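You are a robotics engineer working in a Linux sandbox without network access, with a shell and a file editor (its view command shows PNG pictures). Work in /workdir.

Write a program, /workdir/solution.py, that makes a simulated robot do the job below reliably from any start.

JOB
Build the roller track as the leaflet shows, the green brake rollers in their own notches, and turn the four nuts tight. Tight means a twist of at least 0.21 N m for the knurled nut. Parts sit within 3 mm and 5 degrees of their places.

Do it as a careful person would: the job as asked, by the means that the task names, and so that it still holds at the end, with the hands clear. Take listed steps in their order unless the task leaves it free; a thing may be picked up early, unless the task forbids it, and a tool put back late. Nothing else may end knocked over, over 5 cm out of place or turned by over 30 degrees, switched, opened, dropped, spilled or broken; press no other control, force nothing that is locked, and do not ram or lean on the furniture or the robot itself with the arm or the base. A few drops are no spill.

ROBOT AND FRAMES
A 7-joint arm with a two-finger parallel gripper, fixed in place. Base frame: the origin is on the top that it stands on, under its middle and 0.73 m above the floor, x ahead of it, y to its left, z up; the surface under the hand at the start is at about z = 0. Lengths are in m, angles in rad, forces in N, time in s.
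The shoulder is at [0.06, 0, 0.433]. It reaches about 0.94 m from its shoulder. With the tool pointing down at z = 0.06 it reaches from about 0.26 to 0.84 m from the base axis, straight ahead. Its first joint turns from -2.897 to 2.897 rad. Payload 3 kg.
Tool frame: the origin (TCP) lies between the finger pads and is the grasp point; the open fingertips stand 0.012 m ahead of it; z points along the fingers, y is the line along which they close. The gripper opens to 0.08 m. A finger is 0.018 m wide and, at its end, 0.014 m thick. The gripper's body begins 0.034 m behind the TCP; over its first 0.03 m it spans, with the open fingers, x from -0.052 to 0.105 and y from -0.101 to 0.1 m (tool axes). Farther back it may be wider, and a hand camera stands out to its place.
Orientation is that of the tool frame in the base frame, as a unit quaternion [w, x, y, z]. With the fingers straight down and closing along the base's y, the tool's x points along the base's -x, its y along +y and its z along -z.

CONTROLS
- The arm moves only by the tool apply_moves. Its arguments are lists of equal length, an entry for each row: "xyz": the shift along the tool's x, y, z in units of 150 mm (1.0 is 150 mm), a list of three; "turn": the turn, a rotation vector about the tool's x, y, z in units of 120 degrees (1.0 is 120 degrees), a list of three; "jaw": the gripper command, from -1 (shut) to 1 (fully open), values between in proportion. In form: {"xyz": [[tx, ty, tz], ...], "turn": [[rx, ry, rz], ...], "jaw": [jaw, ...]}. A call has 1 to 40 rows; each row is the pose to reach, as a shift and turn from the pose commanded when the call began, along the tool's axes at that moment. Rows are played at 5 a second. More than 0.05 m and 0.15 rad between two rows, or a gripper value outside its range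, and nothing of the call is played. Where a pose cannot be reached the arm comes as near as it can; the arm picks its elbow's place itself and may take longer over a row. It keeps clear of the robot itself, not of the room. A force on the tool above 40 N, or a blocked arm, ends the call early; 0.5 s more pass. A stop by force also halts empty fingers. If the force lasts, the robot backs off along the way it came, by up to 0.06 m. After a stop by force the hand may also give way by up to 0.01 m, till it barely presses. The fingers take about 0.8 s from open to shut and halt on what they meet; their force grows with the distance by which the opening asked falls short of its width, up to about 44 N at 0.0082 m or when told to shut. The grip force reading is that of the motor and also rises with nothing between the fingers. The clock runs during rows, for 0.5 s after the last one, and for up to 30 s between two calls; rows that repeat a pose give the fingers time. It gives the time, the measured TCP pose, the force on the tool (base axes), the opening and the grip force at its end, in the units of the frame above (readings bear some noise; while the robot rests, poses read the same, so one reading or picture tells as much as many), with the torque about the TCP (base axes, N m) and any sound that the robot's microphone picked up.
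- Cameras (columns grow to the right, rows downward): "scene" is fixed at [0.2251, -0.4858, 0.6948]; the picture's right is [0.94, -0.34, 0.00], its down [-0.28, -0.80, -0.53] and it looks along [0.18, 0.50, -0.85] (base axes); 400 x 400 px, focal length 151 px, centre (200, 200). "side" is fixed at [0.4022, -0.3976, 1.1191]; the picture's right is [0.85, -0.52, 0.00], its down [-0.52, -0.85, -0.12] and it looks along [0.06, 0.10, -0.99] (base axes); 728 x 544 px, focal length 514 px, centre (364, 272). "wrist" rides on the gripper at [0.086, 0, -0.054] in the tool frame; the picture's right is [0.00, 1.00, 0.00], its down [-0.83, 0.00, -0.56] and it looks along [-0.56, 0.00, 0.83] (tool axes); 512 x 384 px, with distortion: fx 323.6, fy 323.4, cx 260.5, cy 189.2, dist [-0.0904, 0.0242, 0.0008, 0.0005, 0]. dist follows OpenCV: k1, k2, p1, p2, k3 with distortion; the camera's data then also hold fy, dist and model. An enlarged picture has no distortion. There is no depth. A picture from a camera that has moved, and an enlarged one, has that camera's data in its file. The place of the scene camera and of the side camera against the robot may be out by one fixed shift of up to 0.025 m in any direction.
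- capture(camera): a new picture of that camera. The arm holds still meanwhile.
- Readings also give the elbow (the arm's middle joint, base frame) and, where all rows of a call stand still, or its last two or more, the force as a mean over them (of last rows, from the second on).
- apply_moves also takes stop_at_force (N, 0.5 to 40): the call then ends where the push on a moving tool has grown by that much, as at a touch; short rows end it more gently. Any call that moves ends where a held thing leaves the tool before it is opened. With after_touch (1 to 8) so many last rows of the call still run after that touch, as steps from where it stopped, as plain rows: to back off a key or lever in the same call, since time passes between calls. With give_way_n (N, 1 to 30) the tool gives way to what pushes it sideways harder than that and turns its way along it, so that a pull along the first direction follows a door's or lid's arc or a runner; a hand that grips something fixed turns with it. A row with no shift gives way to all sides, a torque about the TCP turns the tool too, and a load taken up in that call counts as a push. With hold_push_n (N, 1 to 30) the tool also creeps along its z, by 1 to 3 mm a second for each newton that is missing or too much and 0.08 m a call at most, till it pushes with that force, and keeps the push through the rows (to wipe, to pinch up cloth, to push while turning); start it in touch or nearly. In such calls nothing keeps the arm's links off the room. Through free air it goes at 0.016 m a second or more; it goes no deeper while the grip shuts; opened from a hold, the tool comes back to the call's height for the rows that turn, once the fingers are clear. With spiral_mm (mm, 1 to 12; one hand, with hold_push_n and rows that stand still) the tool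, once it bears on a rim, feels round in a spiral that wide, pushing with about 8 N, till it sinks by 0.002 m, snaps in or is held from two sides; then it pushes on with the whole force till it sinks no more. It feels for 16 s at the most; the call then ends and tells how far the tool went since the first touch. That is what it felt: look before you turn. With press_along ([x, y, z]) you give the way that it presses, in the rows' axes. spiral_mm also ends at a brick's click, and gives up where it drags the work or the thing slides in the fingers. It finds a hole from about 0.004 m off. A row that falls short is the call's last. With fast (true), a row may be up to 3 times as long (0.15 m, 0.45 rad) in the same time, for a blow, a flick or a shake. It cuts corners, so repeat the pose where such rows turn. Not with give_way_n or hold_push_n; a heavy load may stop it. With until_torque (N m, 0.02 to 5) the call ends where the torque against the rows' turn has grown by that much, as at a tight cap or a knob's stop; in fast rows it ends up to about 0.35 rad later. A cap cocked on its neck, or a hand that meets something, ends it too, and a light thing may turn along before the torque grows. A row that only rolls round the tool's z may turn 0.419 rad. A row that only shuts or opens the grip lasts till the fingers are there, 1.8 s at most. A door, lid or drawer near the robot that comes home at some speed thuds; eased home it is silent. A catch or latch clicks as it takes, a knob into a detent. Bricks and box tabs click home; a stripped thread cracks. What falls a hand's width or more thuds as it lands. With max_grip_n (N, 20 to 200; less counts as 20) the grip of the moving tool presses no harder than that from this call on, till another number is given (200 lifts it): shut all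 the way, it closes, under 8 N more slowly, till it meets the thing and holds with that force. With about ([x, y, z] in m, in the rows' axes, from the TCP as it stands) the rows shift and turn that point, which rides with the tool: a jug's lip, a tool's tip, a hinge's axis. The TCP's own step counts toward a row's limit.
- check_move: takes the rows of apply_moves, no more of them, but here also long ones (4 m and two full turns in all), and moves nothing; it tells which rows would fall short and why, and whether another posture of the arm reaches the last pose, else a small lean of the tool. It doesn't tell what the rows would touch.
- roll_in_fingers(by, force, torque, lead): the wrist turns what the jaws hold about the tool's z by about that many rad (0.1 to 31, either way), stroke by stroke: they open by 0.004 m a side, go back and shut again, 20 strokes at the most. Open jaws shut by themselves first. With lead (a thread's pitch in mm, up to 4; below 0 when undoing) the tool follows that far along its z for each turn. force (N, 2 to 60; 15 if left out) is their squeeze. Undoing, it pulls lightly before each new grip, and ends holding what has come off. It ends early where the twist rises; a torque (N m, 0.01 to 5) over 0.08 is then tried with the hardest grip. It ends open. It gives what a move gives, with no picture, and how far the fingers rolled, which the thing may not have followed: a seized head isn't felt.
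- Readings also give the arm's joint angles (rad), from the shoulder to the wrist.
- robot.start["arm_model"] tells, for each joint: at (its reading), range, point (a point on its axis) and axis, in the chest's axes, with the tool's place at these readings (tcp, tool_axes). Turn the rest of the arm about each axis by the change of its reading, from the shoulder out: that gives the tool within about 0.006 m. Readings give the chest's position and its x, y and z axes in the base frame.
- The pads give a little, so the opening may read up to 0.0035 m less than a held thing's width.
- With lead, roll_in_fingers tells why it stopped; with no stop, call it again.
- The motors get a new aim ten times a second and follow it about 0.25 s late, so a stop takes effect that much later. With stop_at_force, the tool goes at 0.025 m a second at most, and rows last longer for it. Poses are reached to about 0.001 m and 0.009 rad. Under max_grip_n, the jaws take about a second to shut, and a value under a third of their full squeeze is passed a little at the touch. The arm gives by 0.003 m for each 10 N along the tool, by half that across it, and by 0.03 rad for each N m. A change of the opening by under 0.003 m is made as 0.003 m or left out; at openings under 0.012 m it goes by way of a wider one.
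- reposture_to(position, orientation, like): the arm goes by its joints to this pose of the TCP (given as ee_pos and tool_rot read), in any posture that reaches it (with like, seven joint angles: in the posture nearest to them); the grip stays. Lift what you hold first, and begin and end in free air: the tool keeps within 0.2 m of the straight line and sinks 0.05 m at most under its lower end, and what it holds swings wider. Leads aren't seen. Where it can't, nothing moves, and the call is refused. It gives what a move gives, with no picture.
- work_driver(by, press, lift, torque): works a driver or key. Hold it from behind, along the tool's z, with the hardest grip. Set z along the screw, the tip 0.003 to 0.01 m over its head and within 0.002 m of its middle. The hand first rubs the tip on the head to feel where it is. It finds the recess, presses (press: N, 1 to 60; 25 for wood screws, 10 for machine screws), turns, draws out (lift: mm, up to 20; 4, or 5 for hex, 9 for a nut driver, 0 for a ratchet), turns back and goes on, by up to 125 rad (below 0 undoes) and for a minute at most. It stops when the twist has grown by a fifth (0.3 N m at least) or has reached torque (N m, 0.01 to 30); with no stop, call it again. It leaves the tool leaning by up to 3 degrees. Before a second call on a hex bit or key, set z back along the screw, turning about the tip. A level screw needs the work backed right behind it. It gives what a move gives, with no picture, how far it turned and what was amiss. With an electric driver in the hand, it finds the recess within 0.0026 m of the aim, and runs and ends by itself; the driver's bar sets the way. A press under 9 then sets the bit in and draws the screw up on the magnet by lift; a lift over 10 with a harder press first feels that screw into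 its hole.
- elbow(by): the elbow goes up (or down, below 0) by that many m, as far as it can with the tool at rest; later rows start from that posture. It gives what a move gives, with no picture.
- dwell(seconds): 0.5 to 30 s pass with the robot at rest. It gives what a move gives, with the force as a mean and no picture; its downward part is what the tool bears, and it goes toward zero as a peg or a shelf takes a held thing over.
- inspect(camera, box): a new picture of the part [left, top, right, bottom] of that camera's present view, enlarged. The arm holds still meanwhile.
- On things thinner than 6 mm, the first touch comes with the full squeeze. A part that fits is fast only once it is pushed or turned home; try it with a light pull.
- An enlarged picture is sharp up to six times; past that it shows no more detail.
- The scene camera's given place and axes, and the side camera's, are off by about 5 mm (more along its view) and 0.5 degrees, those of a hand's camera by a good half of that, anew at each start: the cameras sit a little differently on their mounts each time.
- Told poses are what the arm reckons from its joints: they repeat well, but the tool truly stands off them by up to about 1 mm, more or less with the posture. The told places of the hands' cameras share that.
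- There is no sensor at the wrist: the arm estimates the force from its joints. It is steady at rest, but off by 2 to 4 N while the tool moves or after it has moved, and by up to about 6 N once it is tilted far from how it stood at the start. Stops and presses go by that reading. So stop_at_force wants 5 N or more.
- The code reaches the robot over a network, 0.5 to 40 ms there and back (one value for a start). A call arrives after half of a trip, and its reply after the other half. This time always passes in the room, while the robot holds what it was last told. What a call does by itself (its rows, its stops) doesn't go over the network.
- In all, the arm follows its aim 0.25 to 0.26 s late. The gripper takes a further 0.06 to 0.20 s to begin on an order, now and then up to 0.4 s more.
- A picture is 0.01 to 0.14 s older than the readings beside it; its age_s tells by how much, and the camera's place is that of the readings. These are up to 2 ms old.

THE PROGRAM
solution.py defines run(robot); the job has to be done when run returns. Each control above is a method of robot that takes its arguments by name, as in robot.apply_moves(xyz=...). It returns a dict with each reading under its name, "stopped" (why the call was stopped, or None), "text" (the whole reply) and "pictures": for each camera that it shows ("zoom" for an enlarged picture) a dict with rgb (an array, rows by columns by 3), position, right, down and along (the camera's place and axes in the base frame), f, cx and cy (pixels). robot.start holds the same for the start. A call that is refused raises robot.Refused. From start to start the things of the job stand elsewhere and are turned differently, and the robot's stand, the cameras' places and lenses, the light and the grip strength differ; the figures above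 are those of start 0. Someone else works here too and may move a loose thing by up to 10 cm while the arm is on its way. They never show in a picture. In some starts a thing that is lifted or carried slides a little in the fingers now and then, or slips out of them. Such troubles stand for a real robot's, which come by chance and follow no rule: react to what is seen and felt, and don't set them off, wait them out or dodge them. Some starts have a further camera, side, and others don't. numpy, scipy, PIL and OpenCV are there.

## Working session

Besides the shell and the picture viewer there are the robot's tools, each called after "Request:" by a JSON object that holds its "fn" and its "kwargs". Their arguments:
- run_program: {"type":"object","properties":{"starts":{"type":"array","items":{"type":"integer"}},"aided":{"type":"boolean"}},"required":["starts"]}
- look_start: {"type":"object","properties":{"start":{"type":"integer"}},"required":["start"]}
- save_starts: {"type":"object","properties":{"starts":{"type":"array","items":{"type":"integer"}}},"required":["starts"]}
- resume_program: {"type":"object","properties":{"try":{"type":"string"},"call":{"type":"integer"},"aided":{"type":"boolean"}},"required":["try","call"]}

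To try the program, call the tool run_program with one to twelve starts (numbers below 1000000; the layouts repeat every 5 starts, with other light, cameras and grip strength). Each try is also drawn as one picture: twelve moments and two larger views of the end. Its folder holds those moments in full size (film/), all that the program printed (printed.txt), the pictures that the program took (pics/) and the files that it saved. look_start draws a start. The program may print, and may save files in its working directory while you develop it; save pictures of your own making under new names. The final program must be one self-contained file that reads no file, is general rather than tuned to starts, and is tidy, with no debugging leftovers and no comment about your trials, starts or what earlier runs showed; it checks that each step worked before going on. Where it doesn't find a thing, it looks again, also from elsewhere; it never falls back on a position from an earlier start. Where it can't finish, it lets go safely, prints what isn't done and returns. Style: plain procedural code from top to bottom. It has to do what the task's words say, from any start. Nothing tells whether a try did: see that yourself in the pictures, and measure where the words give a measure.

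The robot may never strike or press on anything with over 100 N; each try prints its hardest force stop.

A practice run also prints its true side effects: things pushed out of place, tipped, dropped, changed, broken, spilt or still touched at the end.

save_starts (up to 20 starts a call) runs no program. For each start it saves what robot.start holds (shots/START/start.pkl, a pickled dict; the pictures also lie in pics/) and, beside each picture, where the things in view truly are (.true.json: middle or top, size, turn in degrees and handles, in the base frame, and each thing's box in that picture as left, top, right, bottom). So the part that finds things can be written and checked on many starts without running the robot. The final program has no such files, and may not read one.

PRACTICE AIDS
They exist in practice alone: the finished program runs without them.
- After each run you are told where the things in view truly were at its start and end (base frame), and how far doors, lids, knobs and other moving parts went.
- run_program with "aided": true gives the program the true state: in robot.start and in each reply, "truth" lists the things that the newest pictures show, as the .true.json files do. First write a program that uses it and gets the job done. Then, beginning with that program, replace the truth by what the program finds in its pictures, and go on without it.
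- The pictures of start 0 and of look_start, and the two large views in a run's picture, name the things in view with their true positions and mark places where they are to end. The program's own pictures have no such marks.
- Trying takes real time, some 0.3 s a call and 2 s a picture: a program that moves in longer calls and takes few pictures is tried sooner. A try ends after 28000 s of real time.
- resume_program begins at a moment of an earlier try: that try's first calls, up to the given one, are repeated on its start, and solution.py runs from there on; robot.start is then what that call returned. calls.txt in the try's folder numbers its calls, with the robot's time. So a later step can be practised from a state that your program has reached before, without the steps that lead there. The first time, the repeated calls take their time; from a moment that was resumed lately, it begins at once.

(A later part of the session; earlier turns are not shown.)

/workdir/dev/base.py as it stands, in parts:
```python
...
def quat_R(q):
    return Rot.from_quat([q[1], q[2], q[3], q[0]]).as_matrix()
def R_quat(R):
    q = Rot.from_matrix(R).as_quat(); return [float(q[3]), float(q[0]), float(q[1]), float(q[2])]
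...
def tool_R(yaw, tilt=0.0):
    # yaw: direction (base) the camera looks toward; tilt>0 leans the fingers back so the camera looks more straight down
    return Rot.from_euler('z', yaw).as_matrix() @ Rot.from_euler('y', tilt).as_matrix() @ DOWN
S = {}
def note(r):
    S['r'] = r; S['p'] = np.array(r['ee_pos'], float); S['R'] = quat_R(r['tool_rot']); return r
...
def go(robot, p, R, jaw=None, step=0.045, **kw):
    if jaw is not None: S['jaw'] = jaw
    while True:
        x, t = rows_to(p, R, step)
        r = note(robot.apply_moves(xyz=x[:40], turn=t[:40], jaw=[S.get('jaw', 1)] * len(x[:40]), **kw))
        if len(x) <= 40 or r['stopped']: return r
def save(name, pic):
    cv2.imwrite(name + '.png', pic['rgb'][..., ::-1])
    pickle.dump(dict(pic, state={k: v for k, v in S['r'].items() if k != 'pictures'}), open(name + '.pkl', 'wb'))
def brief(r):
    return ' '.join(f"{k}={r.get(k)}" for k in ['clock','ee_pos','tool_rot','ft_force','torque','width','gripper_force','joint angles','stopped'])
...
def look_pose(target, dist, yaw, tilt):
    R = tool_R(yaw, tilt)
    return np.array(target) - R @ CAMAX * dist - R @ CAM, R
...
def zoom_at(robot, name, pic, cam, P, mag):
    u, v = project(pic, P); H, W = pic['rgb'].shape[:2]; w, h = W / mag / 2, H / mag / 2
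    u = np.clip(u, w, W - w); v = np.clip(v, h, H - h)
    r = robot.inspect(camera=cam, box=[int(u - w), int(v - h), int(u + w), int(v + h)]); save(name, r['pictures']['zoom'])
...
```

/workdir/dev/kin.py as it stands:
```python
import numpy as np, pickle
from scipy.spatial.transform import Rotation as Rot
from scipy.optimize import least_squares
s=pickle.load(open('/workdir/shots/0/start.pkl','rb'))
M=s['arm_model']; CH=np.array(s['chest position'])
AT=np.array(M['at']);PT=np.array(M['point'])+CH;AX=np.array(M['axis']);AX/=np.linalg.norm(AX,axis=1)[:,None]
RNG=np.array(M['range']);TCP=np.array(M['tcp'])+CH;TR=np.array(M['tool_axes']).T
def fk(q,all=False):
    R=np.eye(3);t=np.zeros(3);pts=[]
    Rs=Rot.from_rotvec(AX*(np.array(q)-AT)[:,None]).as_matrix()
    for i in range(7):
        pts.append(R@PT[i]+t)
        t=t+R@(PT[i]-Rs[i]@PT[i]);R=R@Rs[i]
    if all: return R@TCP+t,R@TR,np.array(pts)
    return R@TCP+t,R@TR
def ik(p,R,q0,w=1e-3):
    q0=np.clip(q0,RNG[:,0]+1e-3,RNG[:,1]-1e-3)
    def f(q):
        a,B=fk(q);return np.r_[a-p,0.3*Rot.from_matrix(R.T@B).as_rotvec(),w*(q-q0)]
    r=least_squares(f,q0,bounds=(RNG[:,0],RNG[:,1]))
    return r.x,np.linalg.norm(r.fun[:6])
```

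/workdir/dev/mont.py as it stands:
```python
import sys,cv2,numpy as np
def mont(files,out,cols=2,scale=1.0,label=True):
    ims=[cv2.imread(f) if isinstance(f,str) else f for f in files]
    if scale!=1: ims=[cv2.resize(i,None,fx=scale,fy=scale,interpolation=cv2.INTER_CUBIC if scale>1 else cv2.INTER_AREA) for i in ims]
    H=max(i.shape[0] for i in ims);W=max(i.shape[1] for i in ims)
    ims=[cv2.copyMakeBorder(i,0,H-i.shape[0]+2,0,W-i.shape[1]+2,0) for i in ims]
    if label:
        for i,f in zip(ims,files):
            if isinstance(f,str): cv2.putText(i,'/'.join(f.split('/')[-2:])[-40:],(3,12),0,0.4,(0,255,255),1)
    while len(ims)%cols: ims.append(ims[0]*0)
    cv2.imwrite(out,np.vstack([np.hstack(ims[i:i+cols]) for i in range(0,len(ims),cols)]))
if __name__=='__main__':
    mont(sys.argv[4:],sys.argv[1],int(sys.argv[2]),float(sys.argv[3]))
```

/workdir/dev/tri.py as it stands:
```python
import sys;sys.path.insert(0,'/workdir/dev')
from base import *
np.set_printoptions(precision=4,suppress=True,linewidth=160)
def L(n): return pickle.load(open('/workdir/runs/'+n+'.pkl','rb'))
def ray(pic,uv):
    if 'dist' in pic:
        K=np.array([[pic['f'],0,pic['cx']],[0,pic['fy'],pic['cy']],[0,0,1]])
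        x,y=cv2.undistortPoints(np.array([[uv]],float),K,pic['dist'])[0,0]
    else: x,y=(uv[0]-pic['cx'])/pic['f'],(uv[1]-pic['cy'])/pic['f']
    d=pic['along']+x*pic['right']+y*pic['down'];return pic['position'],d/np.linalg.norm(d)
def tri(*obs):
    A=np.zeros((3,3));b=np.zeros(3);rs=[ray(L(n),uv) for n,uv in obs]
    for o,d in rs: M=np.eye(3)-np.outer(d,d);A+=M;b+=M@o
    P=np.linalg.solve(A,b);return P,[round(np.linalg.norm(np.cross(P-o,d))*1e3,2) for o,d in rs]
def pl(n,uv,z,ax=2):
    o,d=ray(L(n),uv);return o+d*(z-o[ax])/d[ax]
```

View /workdir/v/a.png

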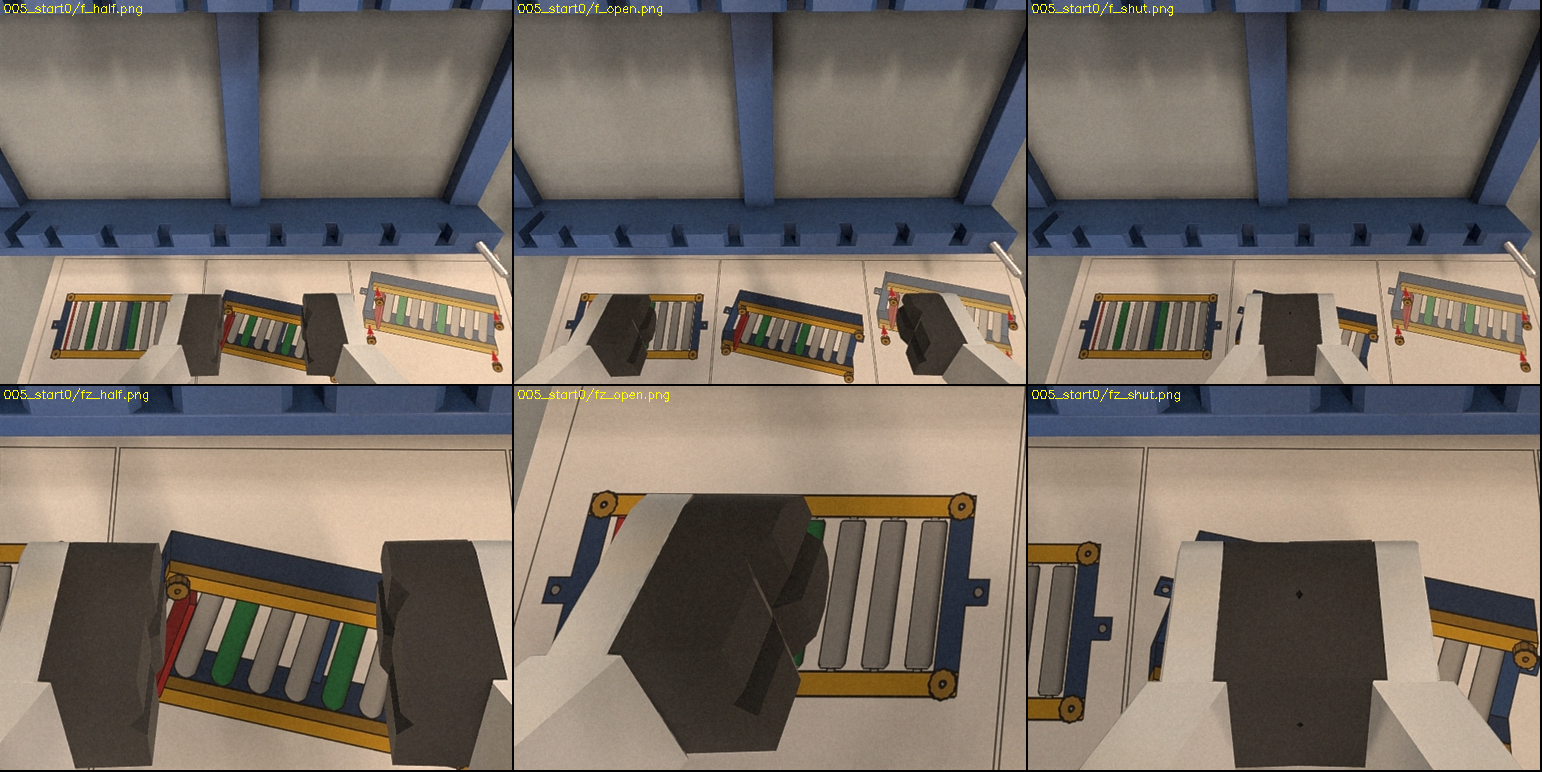

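```bash
cd /workdir; cat > dev/e4.py <<'EOF'
def run(robot):
    note(robot.start)
    go(robot, [S['p'][0], S['p'][1], 0.38], tool_R(0))
    go(robot, [0.45, -0.3, 0.3], tool_R(0))
    def st(tag):
        print(tag, (S['p'] * 1e3).round(1), (Rot.from_matrix(S['R'] @ tool_R(np.pi / 2).T).as_rotvec() * 1e3).round(1), S['r']['clock'])
    for P in [[0.62, -0.15, 0.16], [0.28, -0.29, 0.16]]:
        go(robot, P, tool_R(np.pi / 2)); st('arr')
        c = 0
        for d in [0.25] * 10 + [-0.25] * 10:
            c += d
            note(robot.apply_moves(xyz=[[0, -d / 150, 0]], turn=[[0, 0, 0]], jaw=[1])); st(f'x {c}')
    P = np.array([0.28, -0.29, 0.16])
    for k in range(6):
        R = Rot.from_euler('z', 0.002 * k).as_matrix() @ tool_R(np.pi / 2)
        try:
            r = note(robot.reposture_to(position=list(P + [0.0003 * k, 0, 0]), orientation=R_quat(R), like=S['r']['joint angles'])); st(f'rep {k}')
        except robot.Refused as e: print('ref', e)
    print(r['text'])
    note(robot.apply_moves(xyz=[[0, 0, 0]], turn=[[0, 0, 0]], jaw=[1])); st('zero')
    note(robot.apply_moves(xyz=[[0, 0, 0.01/.15]], turn=[[0, 0, 0]], jaw=[1])); st('down')
    for k in range(6):
        note(robot.apply_moves(xyz=[[0, -0.3 / 150, 0]], turn=[[0, 0, 0]], jaw=[1], stop_at_force=8)); st('saf')
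    for k in range(6):
        note(robot.apply_moves(xyz=[[0, -0.3 / 150, 0]], turn=[[0, 0, 0]], jaw=[1], give_way_n=8)); st('gw')
    for k in range(6):
        note(robot.apply_moves(xyz=[[0, 0, 0]], turn=[[0, 0, 0.002/2.094]], jaw=[1], about=[0.19, 0, 0])); st('about')
EOF
cat dev/base.py dev/e4.py > solution.py
```

```text
(no output)
```

Request:
{"fn": "run_program", "kwargs": {"starts": [2]}}

```text
start 2: the program ran to its end; ended at 58 s after 70 calls; force stops 0; side effects: none; picture: runs/006_start2/film.png
truly, at the start (base frame, m): steel roller middle [0.213, -0.208, 0.026], turned 0.0 degrees; steel roller middle [0.783, -0.208, 0.026], turned 0.0 degrees; steel roller middle [0.121, -0.208, 0.026], turned 0.0 degrees; green brake roller middle [0.829, -0.208, 0.026], turned 0.0 degrees; steel roller middle [0.737, -0.208, 0.026], turned 0.0 degrees; steel roller middle [0.075, -0.208, 0.026], turned 0.0 degrees; green brake roller middle [0.875, -0.208, 0.026], turned 0.0 degrees; steel roller middle [0.167, -0.208, 0.026], turned 0.0 degrees; end stop middle [-0.045, -0.25, 0.038], turned 0.0 degrees; guide rail middle [0.256, -0.392, 0.009], turned 13.0 degrees; guide rail middle [0.726, -0.342, 0.009], turned -2.0 degrees; knurled nut middle [0.018, -0.32, 0.009], turned -85.0 degrees; knurled nut middle [0.015, -0.374, 0.009], turned -110.0 degrees; knurled nut middle [0.015, -0.255, 0.009], turned -73.0 degrees; knurled nut middle [0.011, -0.156, 0.009], turned -111.0 degrees; track leaflet middle [0.572, 0.057, 0.133], turned -5.0 degrees
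truly, at the end (base frame, m): steel roller middle [0.213, -0.208, 0.026], turned 0.0 degrees; steel roller middle [0.783, -0.208, 0.026], turned 0.0 degrees; steel roller middle [0.121, -0.208, 0.026], turned 0.0 degrees; green brake roller middle [0.829, -0.208, 0.026], turned 0.0 degrees; steel roller middle [0.737, -0.208, 0.026], turned 0.0 degrees; steel roller middle [0.075, -0.208, 0.026], turned 0.0 degrees; green brake roller middle [0.875, -0.208, 0.026], turned 0.0 degrees; steel roller middle [0.167, -0.208, 0.026], turned 0.0 degrees; end stop middle [-0.045, -0.25, 0.038], turned 0.0 degrees; guide rail middle [0.256, -0.392, 0.009], turned 13.0 degrees; guide rail middle [0.726, -0.342, 0.009], turned -2.0 degrees; knurled nut middle [0.018, -0.32, 0.009], turned -85.0 degrees; knurled nut middle [0.015, -0.374, 0.009], turned -110.0 degrees; knurled nut middle [0.015, -0.255, 0.009], turned -73.0 degrees; knurled nut middle [0.011, -0.156, 0.009], turned -111.0 degrees; track leaflet middle [0.572, 0.057, 0.133], turned -5.0 degrees
7.3
x 1.25 [ 280.  -289.8  160.2] [-4.2  1.4  2.8] 28.0
x 1.5 [ 280.8 -290.5  159.9] [-4.2  1.4  2.8] 28.7
x 1.75 [ 280.7 -290.5  159.9] [-4.2  1.4  2.8] 29.4
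x 2.0 [ 280.8 -290.5  159.9] [-4.2  1.4  2.8] 30.1
x 2.25 [ 280.8 -290.5  159.9] [-4.2  1.4  2.8] 30.9
x 2.5 [ 281.4 -289.3  160.2] [-4.2  1.4  2.8] 31.6
x 2.25 [ 281.4 -289.4  160.3] [-4.2  1.4  2.8] 32.3
x 2.0 [ 281.4 -289.4  160.3] [-4.2  1.4  2.8] 33.0
x 1.75 [ 281.4 -289.4  160.3] [-4.2  1.4  2.8] 33.7
x 1.5 [ 281.4 -289.4  160.3] [-4.2  1.4  2.8] 34.5
x 1.25 [ 280.7 -290.4  159.9] [-4.2  1.4  2.8] 35.2
x 1.0 [ 280.7 -290.3  159.9] [-4.2  1.4  2.8] 35.9
x 0.75 [ 279.8 -289.9  159.9] [-4.2  1.4  2.8] 36.6
x 0.5 [ 279.9 -289.9  159.9] [-4.2  1.4  2.8] 37.3
x 0.25 [ 279.9 -289.9  159.9] [-4.2  1.4  2.8] 38.1
x 0.0 [ 279.9 -289.9  159.9] [-4.2  1.4  2.8] 38.8
rep 0 [ 279.9 -289.9  159.9] [-4.2  1.4  2.8] 39.6
rep 1 [ 279.9 -289.9  159.9] [-4.2  1.4  2.8] 40.3
rep 2 [ 280.9 -290.3  160.1] [-4.2  1.4  2.8] 41.1
rep 3 [ 280.8 -290.2  160. ] [-4.2  1.4  2.8] 41.8
rep 4 [ 281.2 -289.5  159.8] [-4.2  1.4 11.3] 42.5
rep 5 [ 281.2 -289.5  159.8] [-4.2  1.4 11.3] 43.3
clock: 43.3
ee_pos: [0.2812, -0.2895, 0.1598]
tool_rot: [0.002, 0.711, -0.703, 0.001]
ft_force: [1.0, 1.5, 0.7]
torque: [-0.06, -0.18, -0.03]
width: 0.0799
gripper_force: 0.0
joint angles: [-0.703, 0.162, -0.175, 2.815, 0.152, 0.166, -2.606]
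elbow: [0.151, -0.0959, 0.7319]
chest position: [-0.0001, -0.0, 0.4329]
chest axes: [[1.0, 0.0, 0.0], [0.0, 1.0, 0.0], [0.0, 0.0, 1.0]]
zero [ 281.2 -289.5  159.8] [-4.2  1.4 11.3] 44.0
down [ 281.3 -289.6  149.8] [-4.2  1.4 11.3] 44.7
saf [ 281.7 -289.8  149.9] [-4.2  1.4 11.3] 45.5
saf [ 281.6 -289.9  150. ] [-4.2  1.4 11.3] 46.2
saf [ 281.6 -289.9  150. ] [-4.2  1.4 11.3] 46.9
saf [ 283.  -290.5  149.8] [-4.2  1.4 11.3] 47.6
saf [ 282.9 -290.5  149.9] [-4.2  1.4 11.3] 48.3
saf [ 283.3 -289.4  150.1] [-4.2  1.4 11.3] 49.1
gw [ 284.1 -289.7  149.9] [-4.2  1.4 11.3] 49.8
gw [ 283.7 -289.6  150. ] [-4.2  1.4 11.3] 50.5
gw [ 283.7 -289.6  150. ] [-4.2  1.4 11.3] 51.2
gw [ 284.9 -290.1  149.8] [-4.2  1.4 11.3] 51.9
gw [ 284.8 -290.1  149.9] [-4.2  1.4 11.3] 52.7
gw [ 284.8 -290.1  149.9] [-4.2  1.4 11.3] 53.4
about [ 284.8 -290.1  149.9] [-4.2  1.4 11.3] 54.1
about [ 285.2 -289.4  149.8] [-4.2  1.4 11.3] 54.8
about [ 285.2 -289.4  149.8] [-4.2  1.4 11.3] 55.5
about [ 286.6 -290.   149.7] [-4.2  1.4  1.4] 56.3
about [ 286.7 -290.1  149.8] [-4.2  1.4  1.4] 57.0
about [ 286.7 -290.1  149.8] [-4.2  1.4  1.4] 57.7
```

```bash
cd /workdir; r=$(ls -d runs/*|tail -1); head -44 $r/printed.txt | cut -c1-70 | paste - - 
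```

```text
arr [ 620.1 -150.4  159.5] [1.4 4.2 0. ] 7.0	x 0.25 [ 620.  -150.6  159.2] [ 2.8  2.8 -1.4] 7.7
x 0.5 [ 620.  -150.5  159.2] [ 2.8  2.8 -1.4] 9.2	x 0.75 [ 620.  -150.5  159.2] [ 2.8  2.8 -1.4] 9.9
x 1.0 [ 621.  -150.9  159.1] [ 2.8  2.8 -1.4] 10.6	x 1.25 [ 620.9 -150.9  159. ] [ 2.8  2.8 -1.4] 11.4
x 1.5 [ 620.9 -150.9  159.1] [ 2.8  2.8 -1.4] 12.1	x 1.75 [ 620.9 -150.9  159.1] [ 2.8  2.8 -1.4] 12.8
x 2.0 [ 620.9 -150.9  159.1] [ 2.8  2.8 -1.4] 13.5	x 2.25 [ 621.9 -151.3  159.3] [ 2.8  2.8 -1.4] 14.2
x 2.5 [ 621.7 -151.2  159.1] [ 2.8  2.8 -1.4] 14.9	x 2.25 [ 621.8 -151.2  159.1] [ 2.8  2.8 -1.4] 15.7
x 2.0 [ 621.8 -151.3  159.1] [ 2.8  2.8 -1.4] 16.4	x 1.75 [ 620.8 -150.8  159.2] [ 2.8  2.8 -1.4] 17.1
x 1.5 [ 620.9 -150.8  159.2] [ 2.8  2.8 -1.4] 17.8	x 1.25 [ 620.9 -150.8  159.2] [ 2.8  2.8 -1.4] 18.5
x 1.0 [ 620.9 -150.8  159.2] [ 2.8  2.8 -1.4] 19.2	x 0.75 [ 620.9 -150.8  159.2] [ 2.8  2.8 -1.4] 19.9
x 0.5 [ 620.1 -150.8  159.3] [ 2.8  2.8 -1.4] 20.7	x 0.25 [ 620.  -151.   159.1] [ 2.8  2.8 -1.4] 21.4
x 0.0 [ 620.1 -151.   159.1] [ 2.8  2.8 -1.4] 22.1	arr [ 279.3 -290.4  161.1] [-1.4 -1.4  2.8] 24.4
x 0.25 [ 279.  -290.1  160. ] [-4.2  1.4  0. ] 25.1	x 0.5 [ 279.1 -290.1  160. ] [-4.2  1.4  2.8] 25.9
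x 0.75 [ 280.  -289.8  160.1] [-4.2  1.4  2.8] 26.6	x 1.0 [ 280.  -289.8  160.2] [-4.2  1.4  2.8] 27.3
x 1.25 [ 280.  -289.8  160.2] [-4.2  1.4  2.8] 28.0	x 1.5 [ 280.8 -290.5  159.9] [-4.2  1.4  2.8] 28.7
x 1.75 [ 280.7 -290.5  159.9] [-4.2  1.4  2.8] 29.4	x 2.0 [ 280.8 -290.5  159.9] [-4.2  1.4  2.8] 30.1
x 2.25 [ 280.8 -290.5  159.9] [-4.2  1.4  2.8] 30.9	x 2.5 [ 281.4 -289.3  160.2] [-4.2  1.4  2.8] 31.6
x 2.25 [ 281.4 -289.4  160.3] [-4.2  1.4  2.8] 32.3	x 2.0 [ 281.4 -289.4  160.3] [-4.2  1.4  2.8] 33.0
x 1.75 [ 281.4 -289.4  160.3] [-4.2  1.4  2.8] 33.7	x 1.5 [ 281.4 -289.4  160.3] [-4.2  1.4  2.8] 34.5
x 1.25 [ 280.7 -290.4  159.9] [-4.2  1.4  2.8] 35.2	x 1.0 [ 280.7 -290.3  159.9] [-4.2  1.4  2.8] 35.9
x 0.75 [ 279.8 -289.9  159.9] [-4.2  1.4  2.8] 36.6	x 0.5 [ 279.9 -289.9  159.9] [-4.2  1.4  2.8] 37.3
x 0.25 [ 279.9 -289.9  159.9] [-4.2  1.4  2.8] 38.1	x 0.0 [ 279.9 -289.9  159.9] [-4.2  1.4  2.8] 38.8
rep 0 [ 279.9 -289.9  159.9] [-4.2  1.4  2.8] 39.6	rep 1 [ 279.9 -289.9  159.9] [-4.2  1.4  2.8] 40.3
```

```bash
cd /workdir
cat > dev/e5.py <<'EOF'
def run(robot):
    note(robot.start)
    go(robot, [S['p'][0], S['p'][1], 0.38], tool_R(0))
    go(robot, [0.45, -0.3, 0.3], tool_R(0))
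    C = [0.4725, -0.2028]
    k = 0
    for x, y, d, yaw, tilt in [(0.62, -0.2, .22, 0, 0.5), (0.32, -0.2, .22, 0, 0.0), (0.62, -0.2, .24, np.pi / 2, 0.5), (0.32, -0.2, .24, np.pi / 2, 0.3), (0.47, -0.2, .36, np.pi / 2, 0), (0.6, -0.2, .2, np.pi / 2, -0.2), (0.6, -0.2, .25, np.pi, 0.0), (0.36, -0.2, .25, np.pi, 0.2),
                               (0.47, -0.2, .36, np.pi / 2, 0.3), (0.47, -0.2, .36, 0, 0.3), (0.47, -0.2, .36, -np.pi / 2, 0.3), (0.6, -0.22, .27, -np.pi / 2, 0.3)]:
        p, R = look_pose([x, y, 0.04], d, yaw, tilt)
        go(robot, p, R); r = note(robot.dwell(seconds=0.5)); print(k, p.round(3), brief(r))
        pic = robot.capture(camera='wrist')['pictures']['wrist']; save(f'c{k:02}', pic)
        save(f'v{k:02}_a', robot.inspect(camera='wrist', box=[0, 0, 512, 384])['pictures']['zoom'])
        if d < 0.3:
            sx = np.sign(x - C[0])
            for n, sy in enumerate([-1, 1]): zoom_at(robot, f'v{k:02}_{n}', pic, 'wrist', [C[0] + sx * 0.165, C[1] + sy * 0.08, 0.045], 2.5)
        k += 1
EOF
cat dev/base.py dev/e5.py > solution.py
```

```text
(no output)
```

Request:
{"fn": "run_program", "kwargs": {"starts": [0]}}

```text
start 0: the program ran to its end; ended at 48 s after 66 calls; force stops 0; side effects: none; picture: runs/007_start0/film.png
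truly, at the start (base frame, m): steel roller middle [0.213, -0.208, 0.026], turned 0.0 degrees; steel roller middle [0.783, -0.208, 0.026], turned 0.0 degrees; steel roller middle [0.121, -0.208, 0.026], turned 0.0 degrees; green brake roller middle [0.829, -0.208, 0.026], turned 0.0 degrees; steel roller middle [0.737, -0.208, 0.026], turned 0.0 degrees; steel roller middle [0.075, -0.208, 0.026], turned 0.0 degrees; green brake roller middle [0.875, -0.208, 0.026], turned 0.0 degrees; steel roller middle [0.167, -0.208, 0.026], turned 0.0 degrees; end stop middle [-0.045, -0.25, 0.038], turned 0.0 degrees; guide rail middle [0.331, -0.405, 0.009], turned 6.0 degrees; guide rail middle [0.637, -0.343, 0.009], turned -1.0 degrees; knurled nut middle [-0.02, -0.379, 0.009], turned -91.0 degrees; knurled nut middle [0.08, -0.354, 0.009], turned -57.0 degrees; knurled nut middle [0.024, -0.289, 0.009], turned -117.0 degrees; knurled nut middle [0.006, -0.226, 0.009], turned -89.0 degrees; track leaflet middle [0.439, 0.022, 0.133], turned -1.0 degrees
truly, at the end (base frame, m): steel roller middle [0.213, -0.208, 0.026], turned 0.0 degrees; steel roller middle [0.783, -0.208, 0.026], turned 0.0 degrees; steel roller middle [0.121, -0.208, 0.026], turned 0.0 degrees; green brake roller middle [0.829, -0.208, 0.026], turned 0.0 degrees; steel roller middle [0.737, -0.208, 0.026], turned 0.0 degrees; steel roller middle [0.075, -0.208, 0.026], turned 0.0 degrees; green brake roller middle [0.875, -0.208, 0.026], turned 0.0 degrees; steel roller middle [0.167, -0.208, 0.026], turned 0.0 degrees; end stop middle [-0.045, -0.25, 0.038], turned 0.0 degrees; guide rail middle [0.331, -0.405, 0.009], turned 6.0 degrees; guide rail middle [0.637, -0.343, 0.009], turned -1.0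 degrees; knurled nut middle [-0.02, -0.379, 0.009], turned -91.0 degrees; knurled nut middle [0.08, -0.354, 0.009], turned -57.0 degrees; knurled nut middle [0.024, -0.289, 0.009], turned -117.0 degrees; knurled nut middle [0.006, -0.226, 0.009], turned -89.0 degrees; track leaflet middle [0.439, 0.022, 0.133], turned -1.0 degrees
force=0.0 joint angles=[0.087, 0.506, -0.326, 2.114, -0.682, 0.548, -1.169] stopped=None
3 [ 0.32  -0.204  0.192] clock=19.7 ee_pos=[0.3206, -0.2054, 0.1933] tool_rot=[0.107, 0.7, -0.698, 0.105] ft_force=[-0.1, 1.2, -0.6] torque=[0.08, -0.01, -0.2] width=0.08 gripper_force=0.2 joint angles=[-0.115, -0.028, -0.672, 2.887, -1.316, 0.237, -1.077] stopped=None
4 [ 0.47  -0.316  0.284] clock=22.5 ee_pos=[0.4703, -0.3158, 0.2839] tool_rot=[0.001, 0.71, -0.705, 0.001] ft_force=[-2.0, 1.6, 0.1] torque=[-0.22, -0.17, -0.29] width=0.08 gripper_force=0.0 joint angles=[-0.051, 0.157, -0.602, 2.325, 0.136, 0.689, -2.33] stopped=None
5 [ 0.6   -0.248  0.144] clock=25.1 ee_pos=[0.5994, -0.2482, 0.1444] tool_rot=[0.073, -0.703, 0.704, 0.074] ft_force=[-0.5, 0.7, -0.9] torque=[0.13, -0.21, -0.07] width=0.08 gripper_force=0.2 joint angles=[-0.152, 0.667, -0.321, 1.925, 0.583, 0.754, -2.452] stopped=None
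6 [ 0.654 -0.2    0.193] clock=29.3 ee_pos=[0.6554, -0.2002, 0.1922] tool_rot=[0.003, 1.0, -0.001, 0.001] ft_force=[-2.1, -0.2, -1.5] torque=[0.17, -0.3, -0.19] width=0.08 gripper_force=0.1 joint angles=[-0.164, 0.581, -0.166, 1.913, 0.141, 0.656, -3.553] stopped=None
7 [ 0.383 -0.2    0.201] clock=32.8 ee_pos=[0.3829, -0.1996, 0.2003] tool_rot=[0.0, 0.995, -0.002, 0.1] ft_force=[1.0, 1.0, 0.7] torque=[-0.01, 0.08, -0.34] width=0.08 gripper_force=0.0 joint angles=[-1.93, 0.145, 1.258, 2.883, -0.182, 0.058, -3.644] stopped=None
8 [ 0.47  -0.239  0.307] clock=36.9 ee_pos=[0.4704, -0.239, 0.3074] tool_rot=[0.104, 0.701, -0.698, 0.105] ft_force=[-1.3, -0.6, -1.8] torque=[0.17, -0.1, -0.07] width=0.08 gripper_force=0.0 joint angles=[-2.454, 0.15, 1.962, 2.517, -0.693, 0.654, -1.52] stopped=None
9 [ 0.431 -0.2    0.307] clock=41.0 ee_pos=[0.431, -0.2005, 0.3073] tool_rot=[-0.151, 0.0, 0.988, -0.002] ft_force=[0.9, -0.9, -1.6] torque=[0.19, 0.11, -0.01] width=0.08 gripper_force=0.2 joint angles=[-2.443, 0.099, 2.0, 2.424, -0.255, 1.051, -0.267] stopped=None
10 [ 0.47  -0.161  0.307] clock=45.1 ee_pos=[0.4696, -0.1606, 0.3073] tool_rot=[-0.107, 0.699, 0.699, 0.105] ft_force=[-2.6, -0.1, -1.5] torque=[0.3, -0.33, -0.13] width=0.08 gripper_force=0.1 joint angles=[-2.461, 0.14, 2.005, 2.477, 0.19, 0.866, 0.995] stopped=None
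11 [ 0.6   -0.207  0.221] clock=47.8 ee_pos=[0.6004, -0.2072, 0.221] tool_rot=[-0.107, 0.7, 0.699, 0.106] ft_force=[-1.0, 1.9, -0.9] torque=[-0.12, -0.15, -0.07] width=0.08 gripper_force=0.1 joint angles=[-2.674, -0.77, 2.131, 1.941, 1.014, 1.18, 0.51] stopped=None
```

```bash
cd /workdir; r=$(ls -d runs/*|tail -1); echo $r; python3 dev/mont.py v/a.png 6 0.5 $r/v*.png
```

```text
runs/007_start0
```

View /workdir/v/a.png

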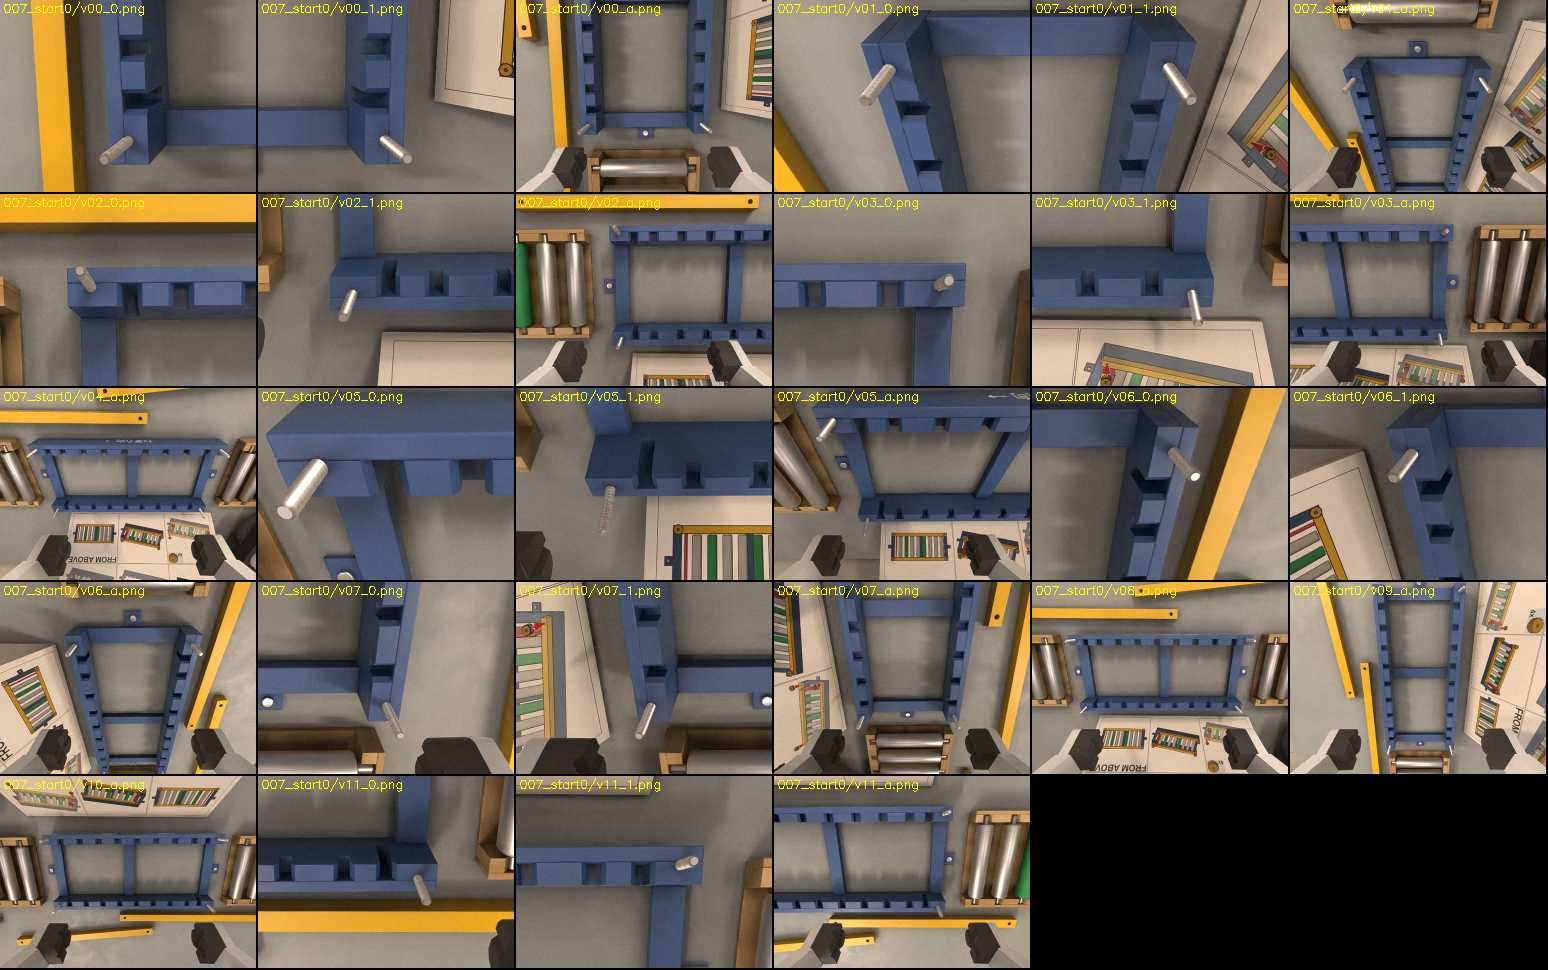

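```bash
cd /workdir; cat > dev/vis.py <<'EOF'
import itertools
import cv2
import numpy as np
from scipy.optimize import least_squares
from scipy.spatial.transform import Rotation

def pose(p=(0, 0, 0), turn=(0, 0, 0)):
    T = np.eye(4)
    T[:3, :3] = Rotation.from_rotvec(turn).as_matrix()
    T[:3, 3] = p
    return T
def flat(x, y, yaw=0.0, z=0.0):
    return pose((x, y, z), (0, 0, yaw))
def apply(T, points):
    return np.asarray(points, float) @ T[:3, :3].T + T[:3, 3]
inv = np.linalg.inv
def box(x, y, z, bevel=0.0):
    corners = np.array(list(itertools.product(x, y, z)), float)
    if not bevel:
        return corners
    inward = np.sign(corners.mean(0) - corners) * bevel
    return np.vstack([corners + inward * keep for keep in 1 - np.eye(3)])
def drum(radius, ends, axis=2, sides=48):
    a = np.linspace(0, 2 * np.pi, sides, endpoint=False)
    rings = [np.c_[radius * np.cos(a), radius * np.sin(a), np.full(sides, e)] for e in ends]
    return np.roll(np.vstack(rings), axis + 1, axis=1)
def pixels(view, local):
    return view['f'] * local[..., :2] / local[..., 2:] + view['centre']
def silhouette(view, to_camera, solid):
    depth = apply(to_camera, solid)[:, 2] - 0.015
    front = depth > 0
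    if not front.any():
        return None
    if not front.all():
        a, b = solid[front][:, None], solid[~front][None]
        share = (depth[front][:, None] / (depth[front][:, None] - depth[~front][None]))[..., None]
        solid = np.vstack([solid[front], (a + (b - a) * share).reshape(-1, 3)])
    uv = pixels(view, apply(to_camera, solid))
    order = cv2.convexHull(uv.astype(np.float32), returnPoints=False)[:, 0]
    return solid[order], uv[order]
def cover(view, T, solids):
    mask = np.zeros(view['rgb'].shape[:2], np.uint8)
    to_camera = inv(view['camera']) @ T
    for solid in solids:
        hull = silhouette(view, to_camera, solid)
        if hull is not None:
            cv2.fillConvexPoly(mask, np.round(hull[1] * 8).astype(np.int32), 1, shift=3)
    return mask
def outline(view, T, solids, spacing=6):
    to_camera = inv(view['camera']) @ T
    points, ahead, owner = [np.zeros((0, 3))], [np.zeros((0, 3))], [np.zeros(0, int)]
    for i, solid in enumerate(solids):
        hull = silhouette(view, to_camera, solid)
        if hull is None:
            continue
        corners, uv = (np.vstack([h, h[:1]]) for h in hull)
        depth = apply(to_camera, corners)[:, 2]
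        run = np.r_[0, np.cumsum(np.linalg.norm(np.diff(uv, axis=0), axis=1))]
        s = np.arange(spacing / 2, run[-1], spacing)
        k = np.searchsorted(run, s) - 1
        t = (s - run[k]) / (run[k + 1] - run[k])
        t = t * depth[k] / (t * depth[k] + (1 - t) * depth[k + 1])
        side = corners[k + 1] - corners[k]
        points.append(corners[k] + side * t[:, None])
        ahead.append(side / np.linalg.norm(side, axis=1, keepdims=True))
        owner.append(np.full(len(s), i))
    points, ahead, owner = np.vstack(points), np.vstack(ahead), np.concatenate(owner)
    uv = pixels(view, apply(to_camera, points))
    along = pixels(view, apply(to_camera, points + 1e-4 * ahead)) - uv
    along /= np.linalg.norm(along, axis=1, keepdims=True)
    return points, uv, np.c_[along[:, 1], -along[:, 0]], owner
def sample(image, uv, mode=cv2.INTER_LINEAR, outside=0):
    uv = uv.astype(np.float32)
    return cv2.remap(image, uv[..., 0], uv[..., 1], mode, borderMode=cv2.BORDER_CONSTANT, borderValue=outside)
EOF
cat > dev/fit0.py <<'EOF'
import sys,glob,pickle;sys.path.insert(0,'/workdir/dev')
from vis import *
from base import quat_R
np.set_printoptions(precision=4,suppress=True,linewidth=170)
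def load(f):
    p=pickle.load(open(f,'rb'));T=np.eye(4)
    u,_,vt=np.linalg.svd(np.c_[p['right'],p['down'],p['along']]);T[:3,:3]=u@vt;T[:3,3]=p['position']
    st=p['state'];H=np.eye(4);H[:3,:3]=quat_R(st['tool_rot']);H[:3,3]=st['ee_pos']
    return dict(rgb=cv2.GaussianBlur(p['rgb'].astype(np.float32),(0,0),0.6),told=T,camera=T,f=p['f'],centre=np.array([p['cx'],p['cy']])-0.5,tool=H,width=st['width'],name=f)
def fingers(w):
    return [box((-.012,.012),(s*(w/2-.001),s*(w/2+.017)),(-.012,.014)) for s in(-1,1)]+[box((-.013,.013),(s*(w/2+.003),s*(w/2+.032)),(-.045,-.006)) for s in(-1,1)]
def edges(view,T,solids,score,reach,hide=(),least=0.15):
    X,uv,n,own=outline(view,T,solids)
    H,W=view['rgb'].shape[:2]
    ok=(uv>6).all(1)&(uv<[W-7,H-7]).all(1);X,uv,n,own=X[ok],uv[ok],n[ok],own[ok]
    if not len(X): return X,uv,n,own,0
    m=cover(view,T,solids);hm=cover(view,view['tool'],fingers(view['width']))
    for Th,s in hide: hm|=cover(view,Th,s)
    t=np.c_[-n[:,1],n[:,0]]
    probe=np.stack([uv+n*a+t*b for a in (2.5,5) for b in(-3,0,3)],1)
    ok=(sample(m,probe,cv2.INTER_NEAREST)==0).all(1)&(sample(cv2.dilate(hm,np.ones((9,9),np.uint8)),uv[:,None],cv2.INTER_NEAREST)[:,0]==0)
    X,uv,n,t,own=X[ok],uv[ok],n[ok],t[ok],own[ok]
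    if not len(X): return X,uv,n,own,0
    r=int(reach)+5;s=np.arange(-r,r+1)
    line=uv[:,None]+n[:,None]*s[None,:,None]
    prof=np.mean([sample(view['rgb'],np.clip(line+t[:,None]*b,0,[W-1,H-1])) for b in(-2,0,2)],0)
    sc=np.log(prof+6)@np.array(score)
    g=(sc[:,3:-7]+sc[:,4:-6]-sc[:,6:-4]-sc[:,7:-3])/2
    k=np.argmax(g*(1-0.4*(s[5:-5]/(r-5))**2),1);rows=np.arange(len(k))[:,None]
    win=prof[rows,k[:,None]+np.arange(11)]
    a,b=win[:,1:3].mean(1),win[:,8:10].mean(1)
    al=np.einsum('nkc,nc->nk',win[:,3:8]-b[:,None],a-b)/(((a-b)**2).sum(1)[:,None]+1e-6)
    off=s[5:-5][k]-2.5+al.sum(1)
    ok=(g[rows[:,0],k]>least)&(np.abs(al.sum(1)-2.5)<1.5)
    return X[ok],(uv+n*off[:,None])[ok],n[ok],own[ok],len(X)
def draw(view,T,solids,m=None):
    im=np.ascontiguousarray(np.clip(view['rgb'][...,::-1],0,255).astype(np.uint8))
    for s in solids:
        h=silhouette(view,inv(view['camera'])@T,s)
        if h is not None: cv2.polylines(im,[np.round(h[1]*8).astype(np.int32)],True,(0,255,0),1,cv2.LINE_AA,3)
    if m is not None:
        for u in m: cv2.circle(im,tuple(np.round(u*8).astype(int)),6,(0,0,255),-1,cv2.LINE_AA,3)
    return im
EOF
cat > dev/t.py <<'EOF'
from fit0 import *
from mont import mont
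V=[load(f) for f in sorted(glob.glob('/workdir/runs/007_start0/v*.pkl'))]
names='L yi yo h cx0 cx1 ch mx0 mx1 tabx taby tabh'.split()
g=np.array([.2,.071,.091,.047,.176,.196,.013,-.02,.002,.215,.011,.004])
def model(g):
    L,yi,yo,h,c0,c1,ch,m0,m1,tx,ty,th=g
    S=[box((-L,L),(s*yi,s*yo),(0,h),0.0003) for s in(-1,1)]
    S+=[box((s*c0,s*c1),(-.075,.075),(0,ch),.0003) for s in(-1,1)]+[box((m0,m1),(-.075,.075),(0,ch),.0003)]
    S+=[box((s*.185,s*tx),(-ty,ty),(0,th),.0003) for s in(-1,1)]
    return S
x=np.r_[.4725,-.2028,0,0,np.zeros(6),g]
def jac(X,own,g):
    S=model(g);J=np.zeros((len(X),3,len(g)))
    for k in range(len(g)):
        d=g.copy();d[k]+=1e-4;S2=model(d)
        for i in range(len(S)):
            lo,hi=S[i].min(0),S[i].max(0);dl,dh=(S2[i].min(0)-lo)/1e-4,(S2[i].max(0)-hi)/1e-4
            w=(X[own==i]-lo)/(hi-lo);J[own==i,:,k]=dl*(1-w)+dh*w
    return J
for reach in [20,12,8,5,4,3]:
    T=flat(*x[:4]);obs=[];g=x[10:].copy()
    for v in V:
        v['camera']=v['told']@pose(x[4:7],x[7:10])
        X,m,n,own,N=edges(v,T,model(g),(-1,0,1),reach);obs.append((X,m,n,jac(X,own,g)))
    def res(x,split=False):
        T=flat(*x[:4]);out=[]
        for v,(X,m,n,J) in zip(V,obs):
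            P=apply(inv(v['told']@pose(x[4:7],x[7:10]))@T,X+J@(x[10:]-g))
            out.append(((pixels(v,P)-m)*n).sum(1)*P[:,2]/v['f']*1e3)
        return out if split else np.concatenate(out)
    r=least_squares(res,x,loss='cauchy',f_scale=reach/10,x_scale=1e-3);x=r.x
    print(reach,x[:4],x[4:10]*1e3,np.median(np.abs(r.fun)),len(r.fun))
print(dict(zip(names,(x[10:]*1e3).round(2).tolist())))
for v,rr,o in zip(V,res(x,True),obs):
    X,m,n,J=o
    def f(d):
        P=apply(inv(v['camera'])@flat(x[0]+d[0],x[1]+d[1],x[2],x[3]+d[2]),X);return np.r_[((pixels(v,P)-m)*n).sum(1)*P[:,2]/v['f']*1e3,d*300]
    q=least_squares(f,np.zeros(3),loss='cauchy',f_scale=.3,x_scale=1e-3)
    print(v['name'][-9:],len(rr),np.median(np.abs(rr)).round(2),(q.x*1e3).round(2),np.median(np.abs(q.fun)).round(2),(inv(v['tool'])@v['told'])[:3,3])
mont([draw(V[i],flat(*x[:4]),model(x[10:]),obs[i][1]) for i in (0,3,7,12,14,24)],'/workdir/v/a.png',3)
pickle.dump(x,open('/workdir/dev/x0.pkl','wb'))
EOF
cd dev; time python3 t.py
```

```text
20 [ 0.4735 -0.2042  0.0005 -0.0008] [ 0.2099 -3.012   5.6388 -1.7819 -2.1649  2.7622] 0.23581919772379023 5440
12 [ 0.4736 -0.2042  0.0006 -0.0007] [ 0.0935 -3.0517  5.6372 -1.9666 -1.7747  3.084 ] 0.21822697447715247 5631
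8 [ 0.4735 -0.2042  0.0006 -0.0007] [ 0.125  -3.1001  5.6334 -2.1524 -1.8499  3.1151] 0.21056342604980927 5644
5 [ 0.4735 -0.2042  0.0006 -0.0006] [ 0.1411 -3.0553  5.6698 -2.0124 -1.8332  3.0934] 0.20136917576427207 5667
4 [ 0.4735 -0.2042  0.0006 -0.0006] [ 0.1819 -3.0494  5.7008 -1.9593 -1.9337  3.0846] 0.19585428850230815 5689
3 [ 0.4735 -0.2042  0.0007 -0.0006] [ 0.1931 -3.0457  5.7429 -1.9229 -1.9094  3.0853] 0.18403706127087857 5725
{'L': 200.0, 'yi': 70.02, 'yo': 91.75, 'h': 45.67, 'cx0': 176.49, 'cx1': 199.73, 'ch': 12.91, 'mx0': -21.93, 'mx1': 1.47, 'tabx': 222.09, 'taby': 12.13, 'tabh': 4.42}
v00_0.pkl 147 0.08 [-0.03  0.19  0.36] 0.08 [ 0.0866  0.0002 -0.0532]
v00_1.pkl 159 0.11 [-0.05  0.02 -0.17] 0.07 [ 0.0866  0.0002 -0.0532]
v00_a.pkl 221 0.2 [ 0.39 -0.01 -0.11] 0.13 [ 0.0866  0.0002 -0.0532]
v01_0.pkl 177 0.42 [ 0.43  0.15 -0.87] 0.05 [ 0.0869  0.0005 -0.0535]
v01_1.pkl 178 0.1 [ 0.59  0.65 -1.24] 0.04 [ 0.0869  0.0005 -0.0535]
v01_a.pkl 282 0.28 [ 0.33  0.38 -0.98] 0.22 [ 0.0869  0.0005 -0.0535]
v02_0.pkl 135 0.06 [-0.04  0.03 -0.07] 0.05 [ 0.0856  0.0008 -0.054 ]
v02_1.pkl 158 0.12 [ 0.12  0.59 -1.38] 0.09 [ 0.0856  0.0008 -0.054 ]
v02_a.pkl 268 0.2 [-0.12 -0.02 -0.01] 0.16 [ 0.0856  0.0008 -0.054 ]
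v03_0.pkl 172 0.27 [-0.61 -0.41 -1.92] 0.06 [ 0.0856  0.0009 -0.0539]
v03_1.pkl 154 0.16 [-0.46  1.27 -2.08] 0.06 [ 0.0856  0.0009 -0.0539]
v03_a.pkl 278 0.19 [-0.15 -0.2   0.31] 0.13 [ 0.0856  0.0009 -0.0539]
v04_a.pkl 259 0.29 [-0.43  0.08  0.03] 0.22 [ 0.0858  0.0009 -0.0535]
v05_0.pkl 174 0.08 [-0.12 -0.21  0.38] 0.06 [ 0.086   0.0007 -0.0533]
v05_1.pkl 148 0.17 [ 0.73  2.02 -1.3 ] 0.07 [ 0.086   0.0007 -0.0533]
v05_a.pkl 247 0.17 [0.19 0.02 0.  ] 0.13 [ 0.086   0.0007 -0.0533]
v06_0.pkl 172 0.09 [0.3  0.35 0.7 ] 0.07 [ 0.0854 -0.0005 -0.0536]
v06_1.pkl 176 0.16 [0.09 0.02 0.48] 0.07 [ 0.0854 -0.0005 -0.0536]
v06_a.pkl 288 0.29 [-0.04  0.04  0.2 ] 0.25 [ 0.0854 -0.0005 -0.0536]
v07_0.pkl 149 0.13 [ 0.19  0.08 -0.13] 0.05 [ 0.0851 -0.0004 -0.0538]
v07_1.pkl 146 0.1 [ 0.11  0.14 -0.05] 0.08 [ 0.0851 -0.0004 -0.0538]
v07_a.pkl 238 0.18 [ 0.13 -0.03 -0.23] 0.17 [ 0.0851 -0.0004 -0.0538]
v08_a.pkl 279 0.32 [-0.33  0.06  0.07] 0.27 [ 0.0857  0.0009 -0.0539]
v09_a.pkl 248 0.4 [-0.37 -0.27 -0.3 ] 0.25 [ 0.0867  0.0004 -0.0531]
v10_a.pkl 273 0.39 [-0.26 -0.14 -0.02] 0.39 [ 0.0863 -0.0005 -0.0535]
v11_0.pkl 156 0.07 [ 0.05 -0.3  -0.49] 0.06 [ 0.0863 -0.0011 -0.0533]
v11_1.pkl 172 0.24 [ 0.32  0.08 -2.25] 0.12 [ 0.0863 -0.0011 -0.0534]
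v11_a.pkl 271 0.33 [ 0.1  -0.16  0.08] 0.24 [ 0.0863 -0.0011 -0.0533]
real	0m10.715s
user	0m10.628s
sys	0m0.485s
```

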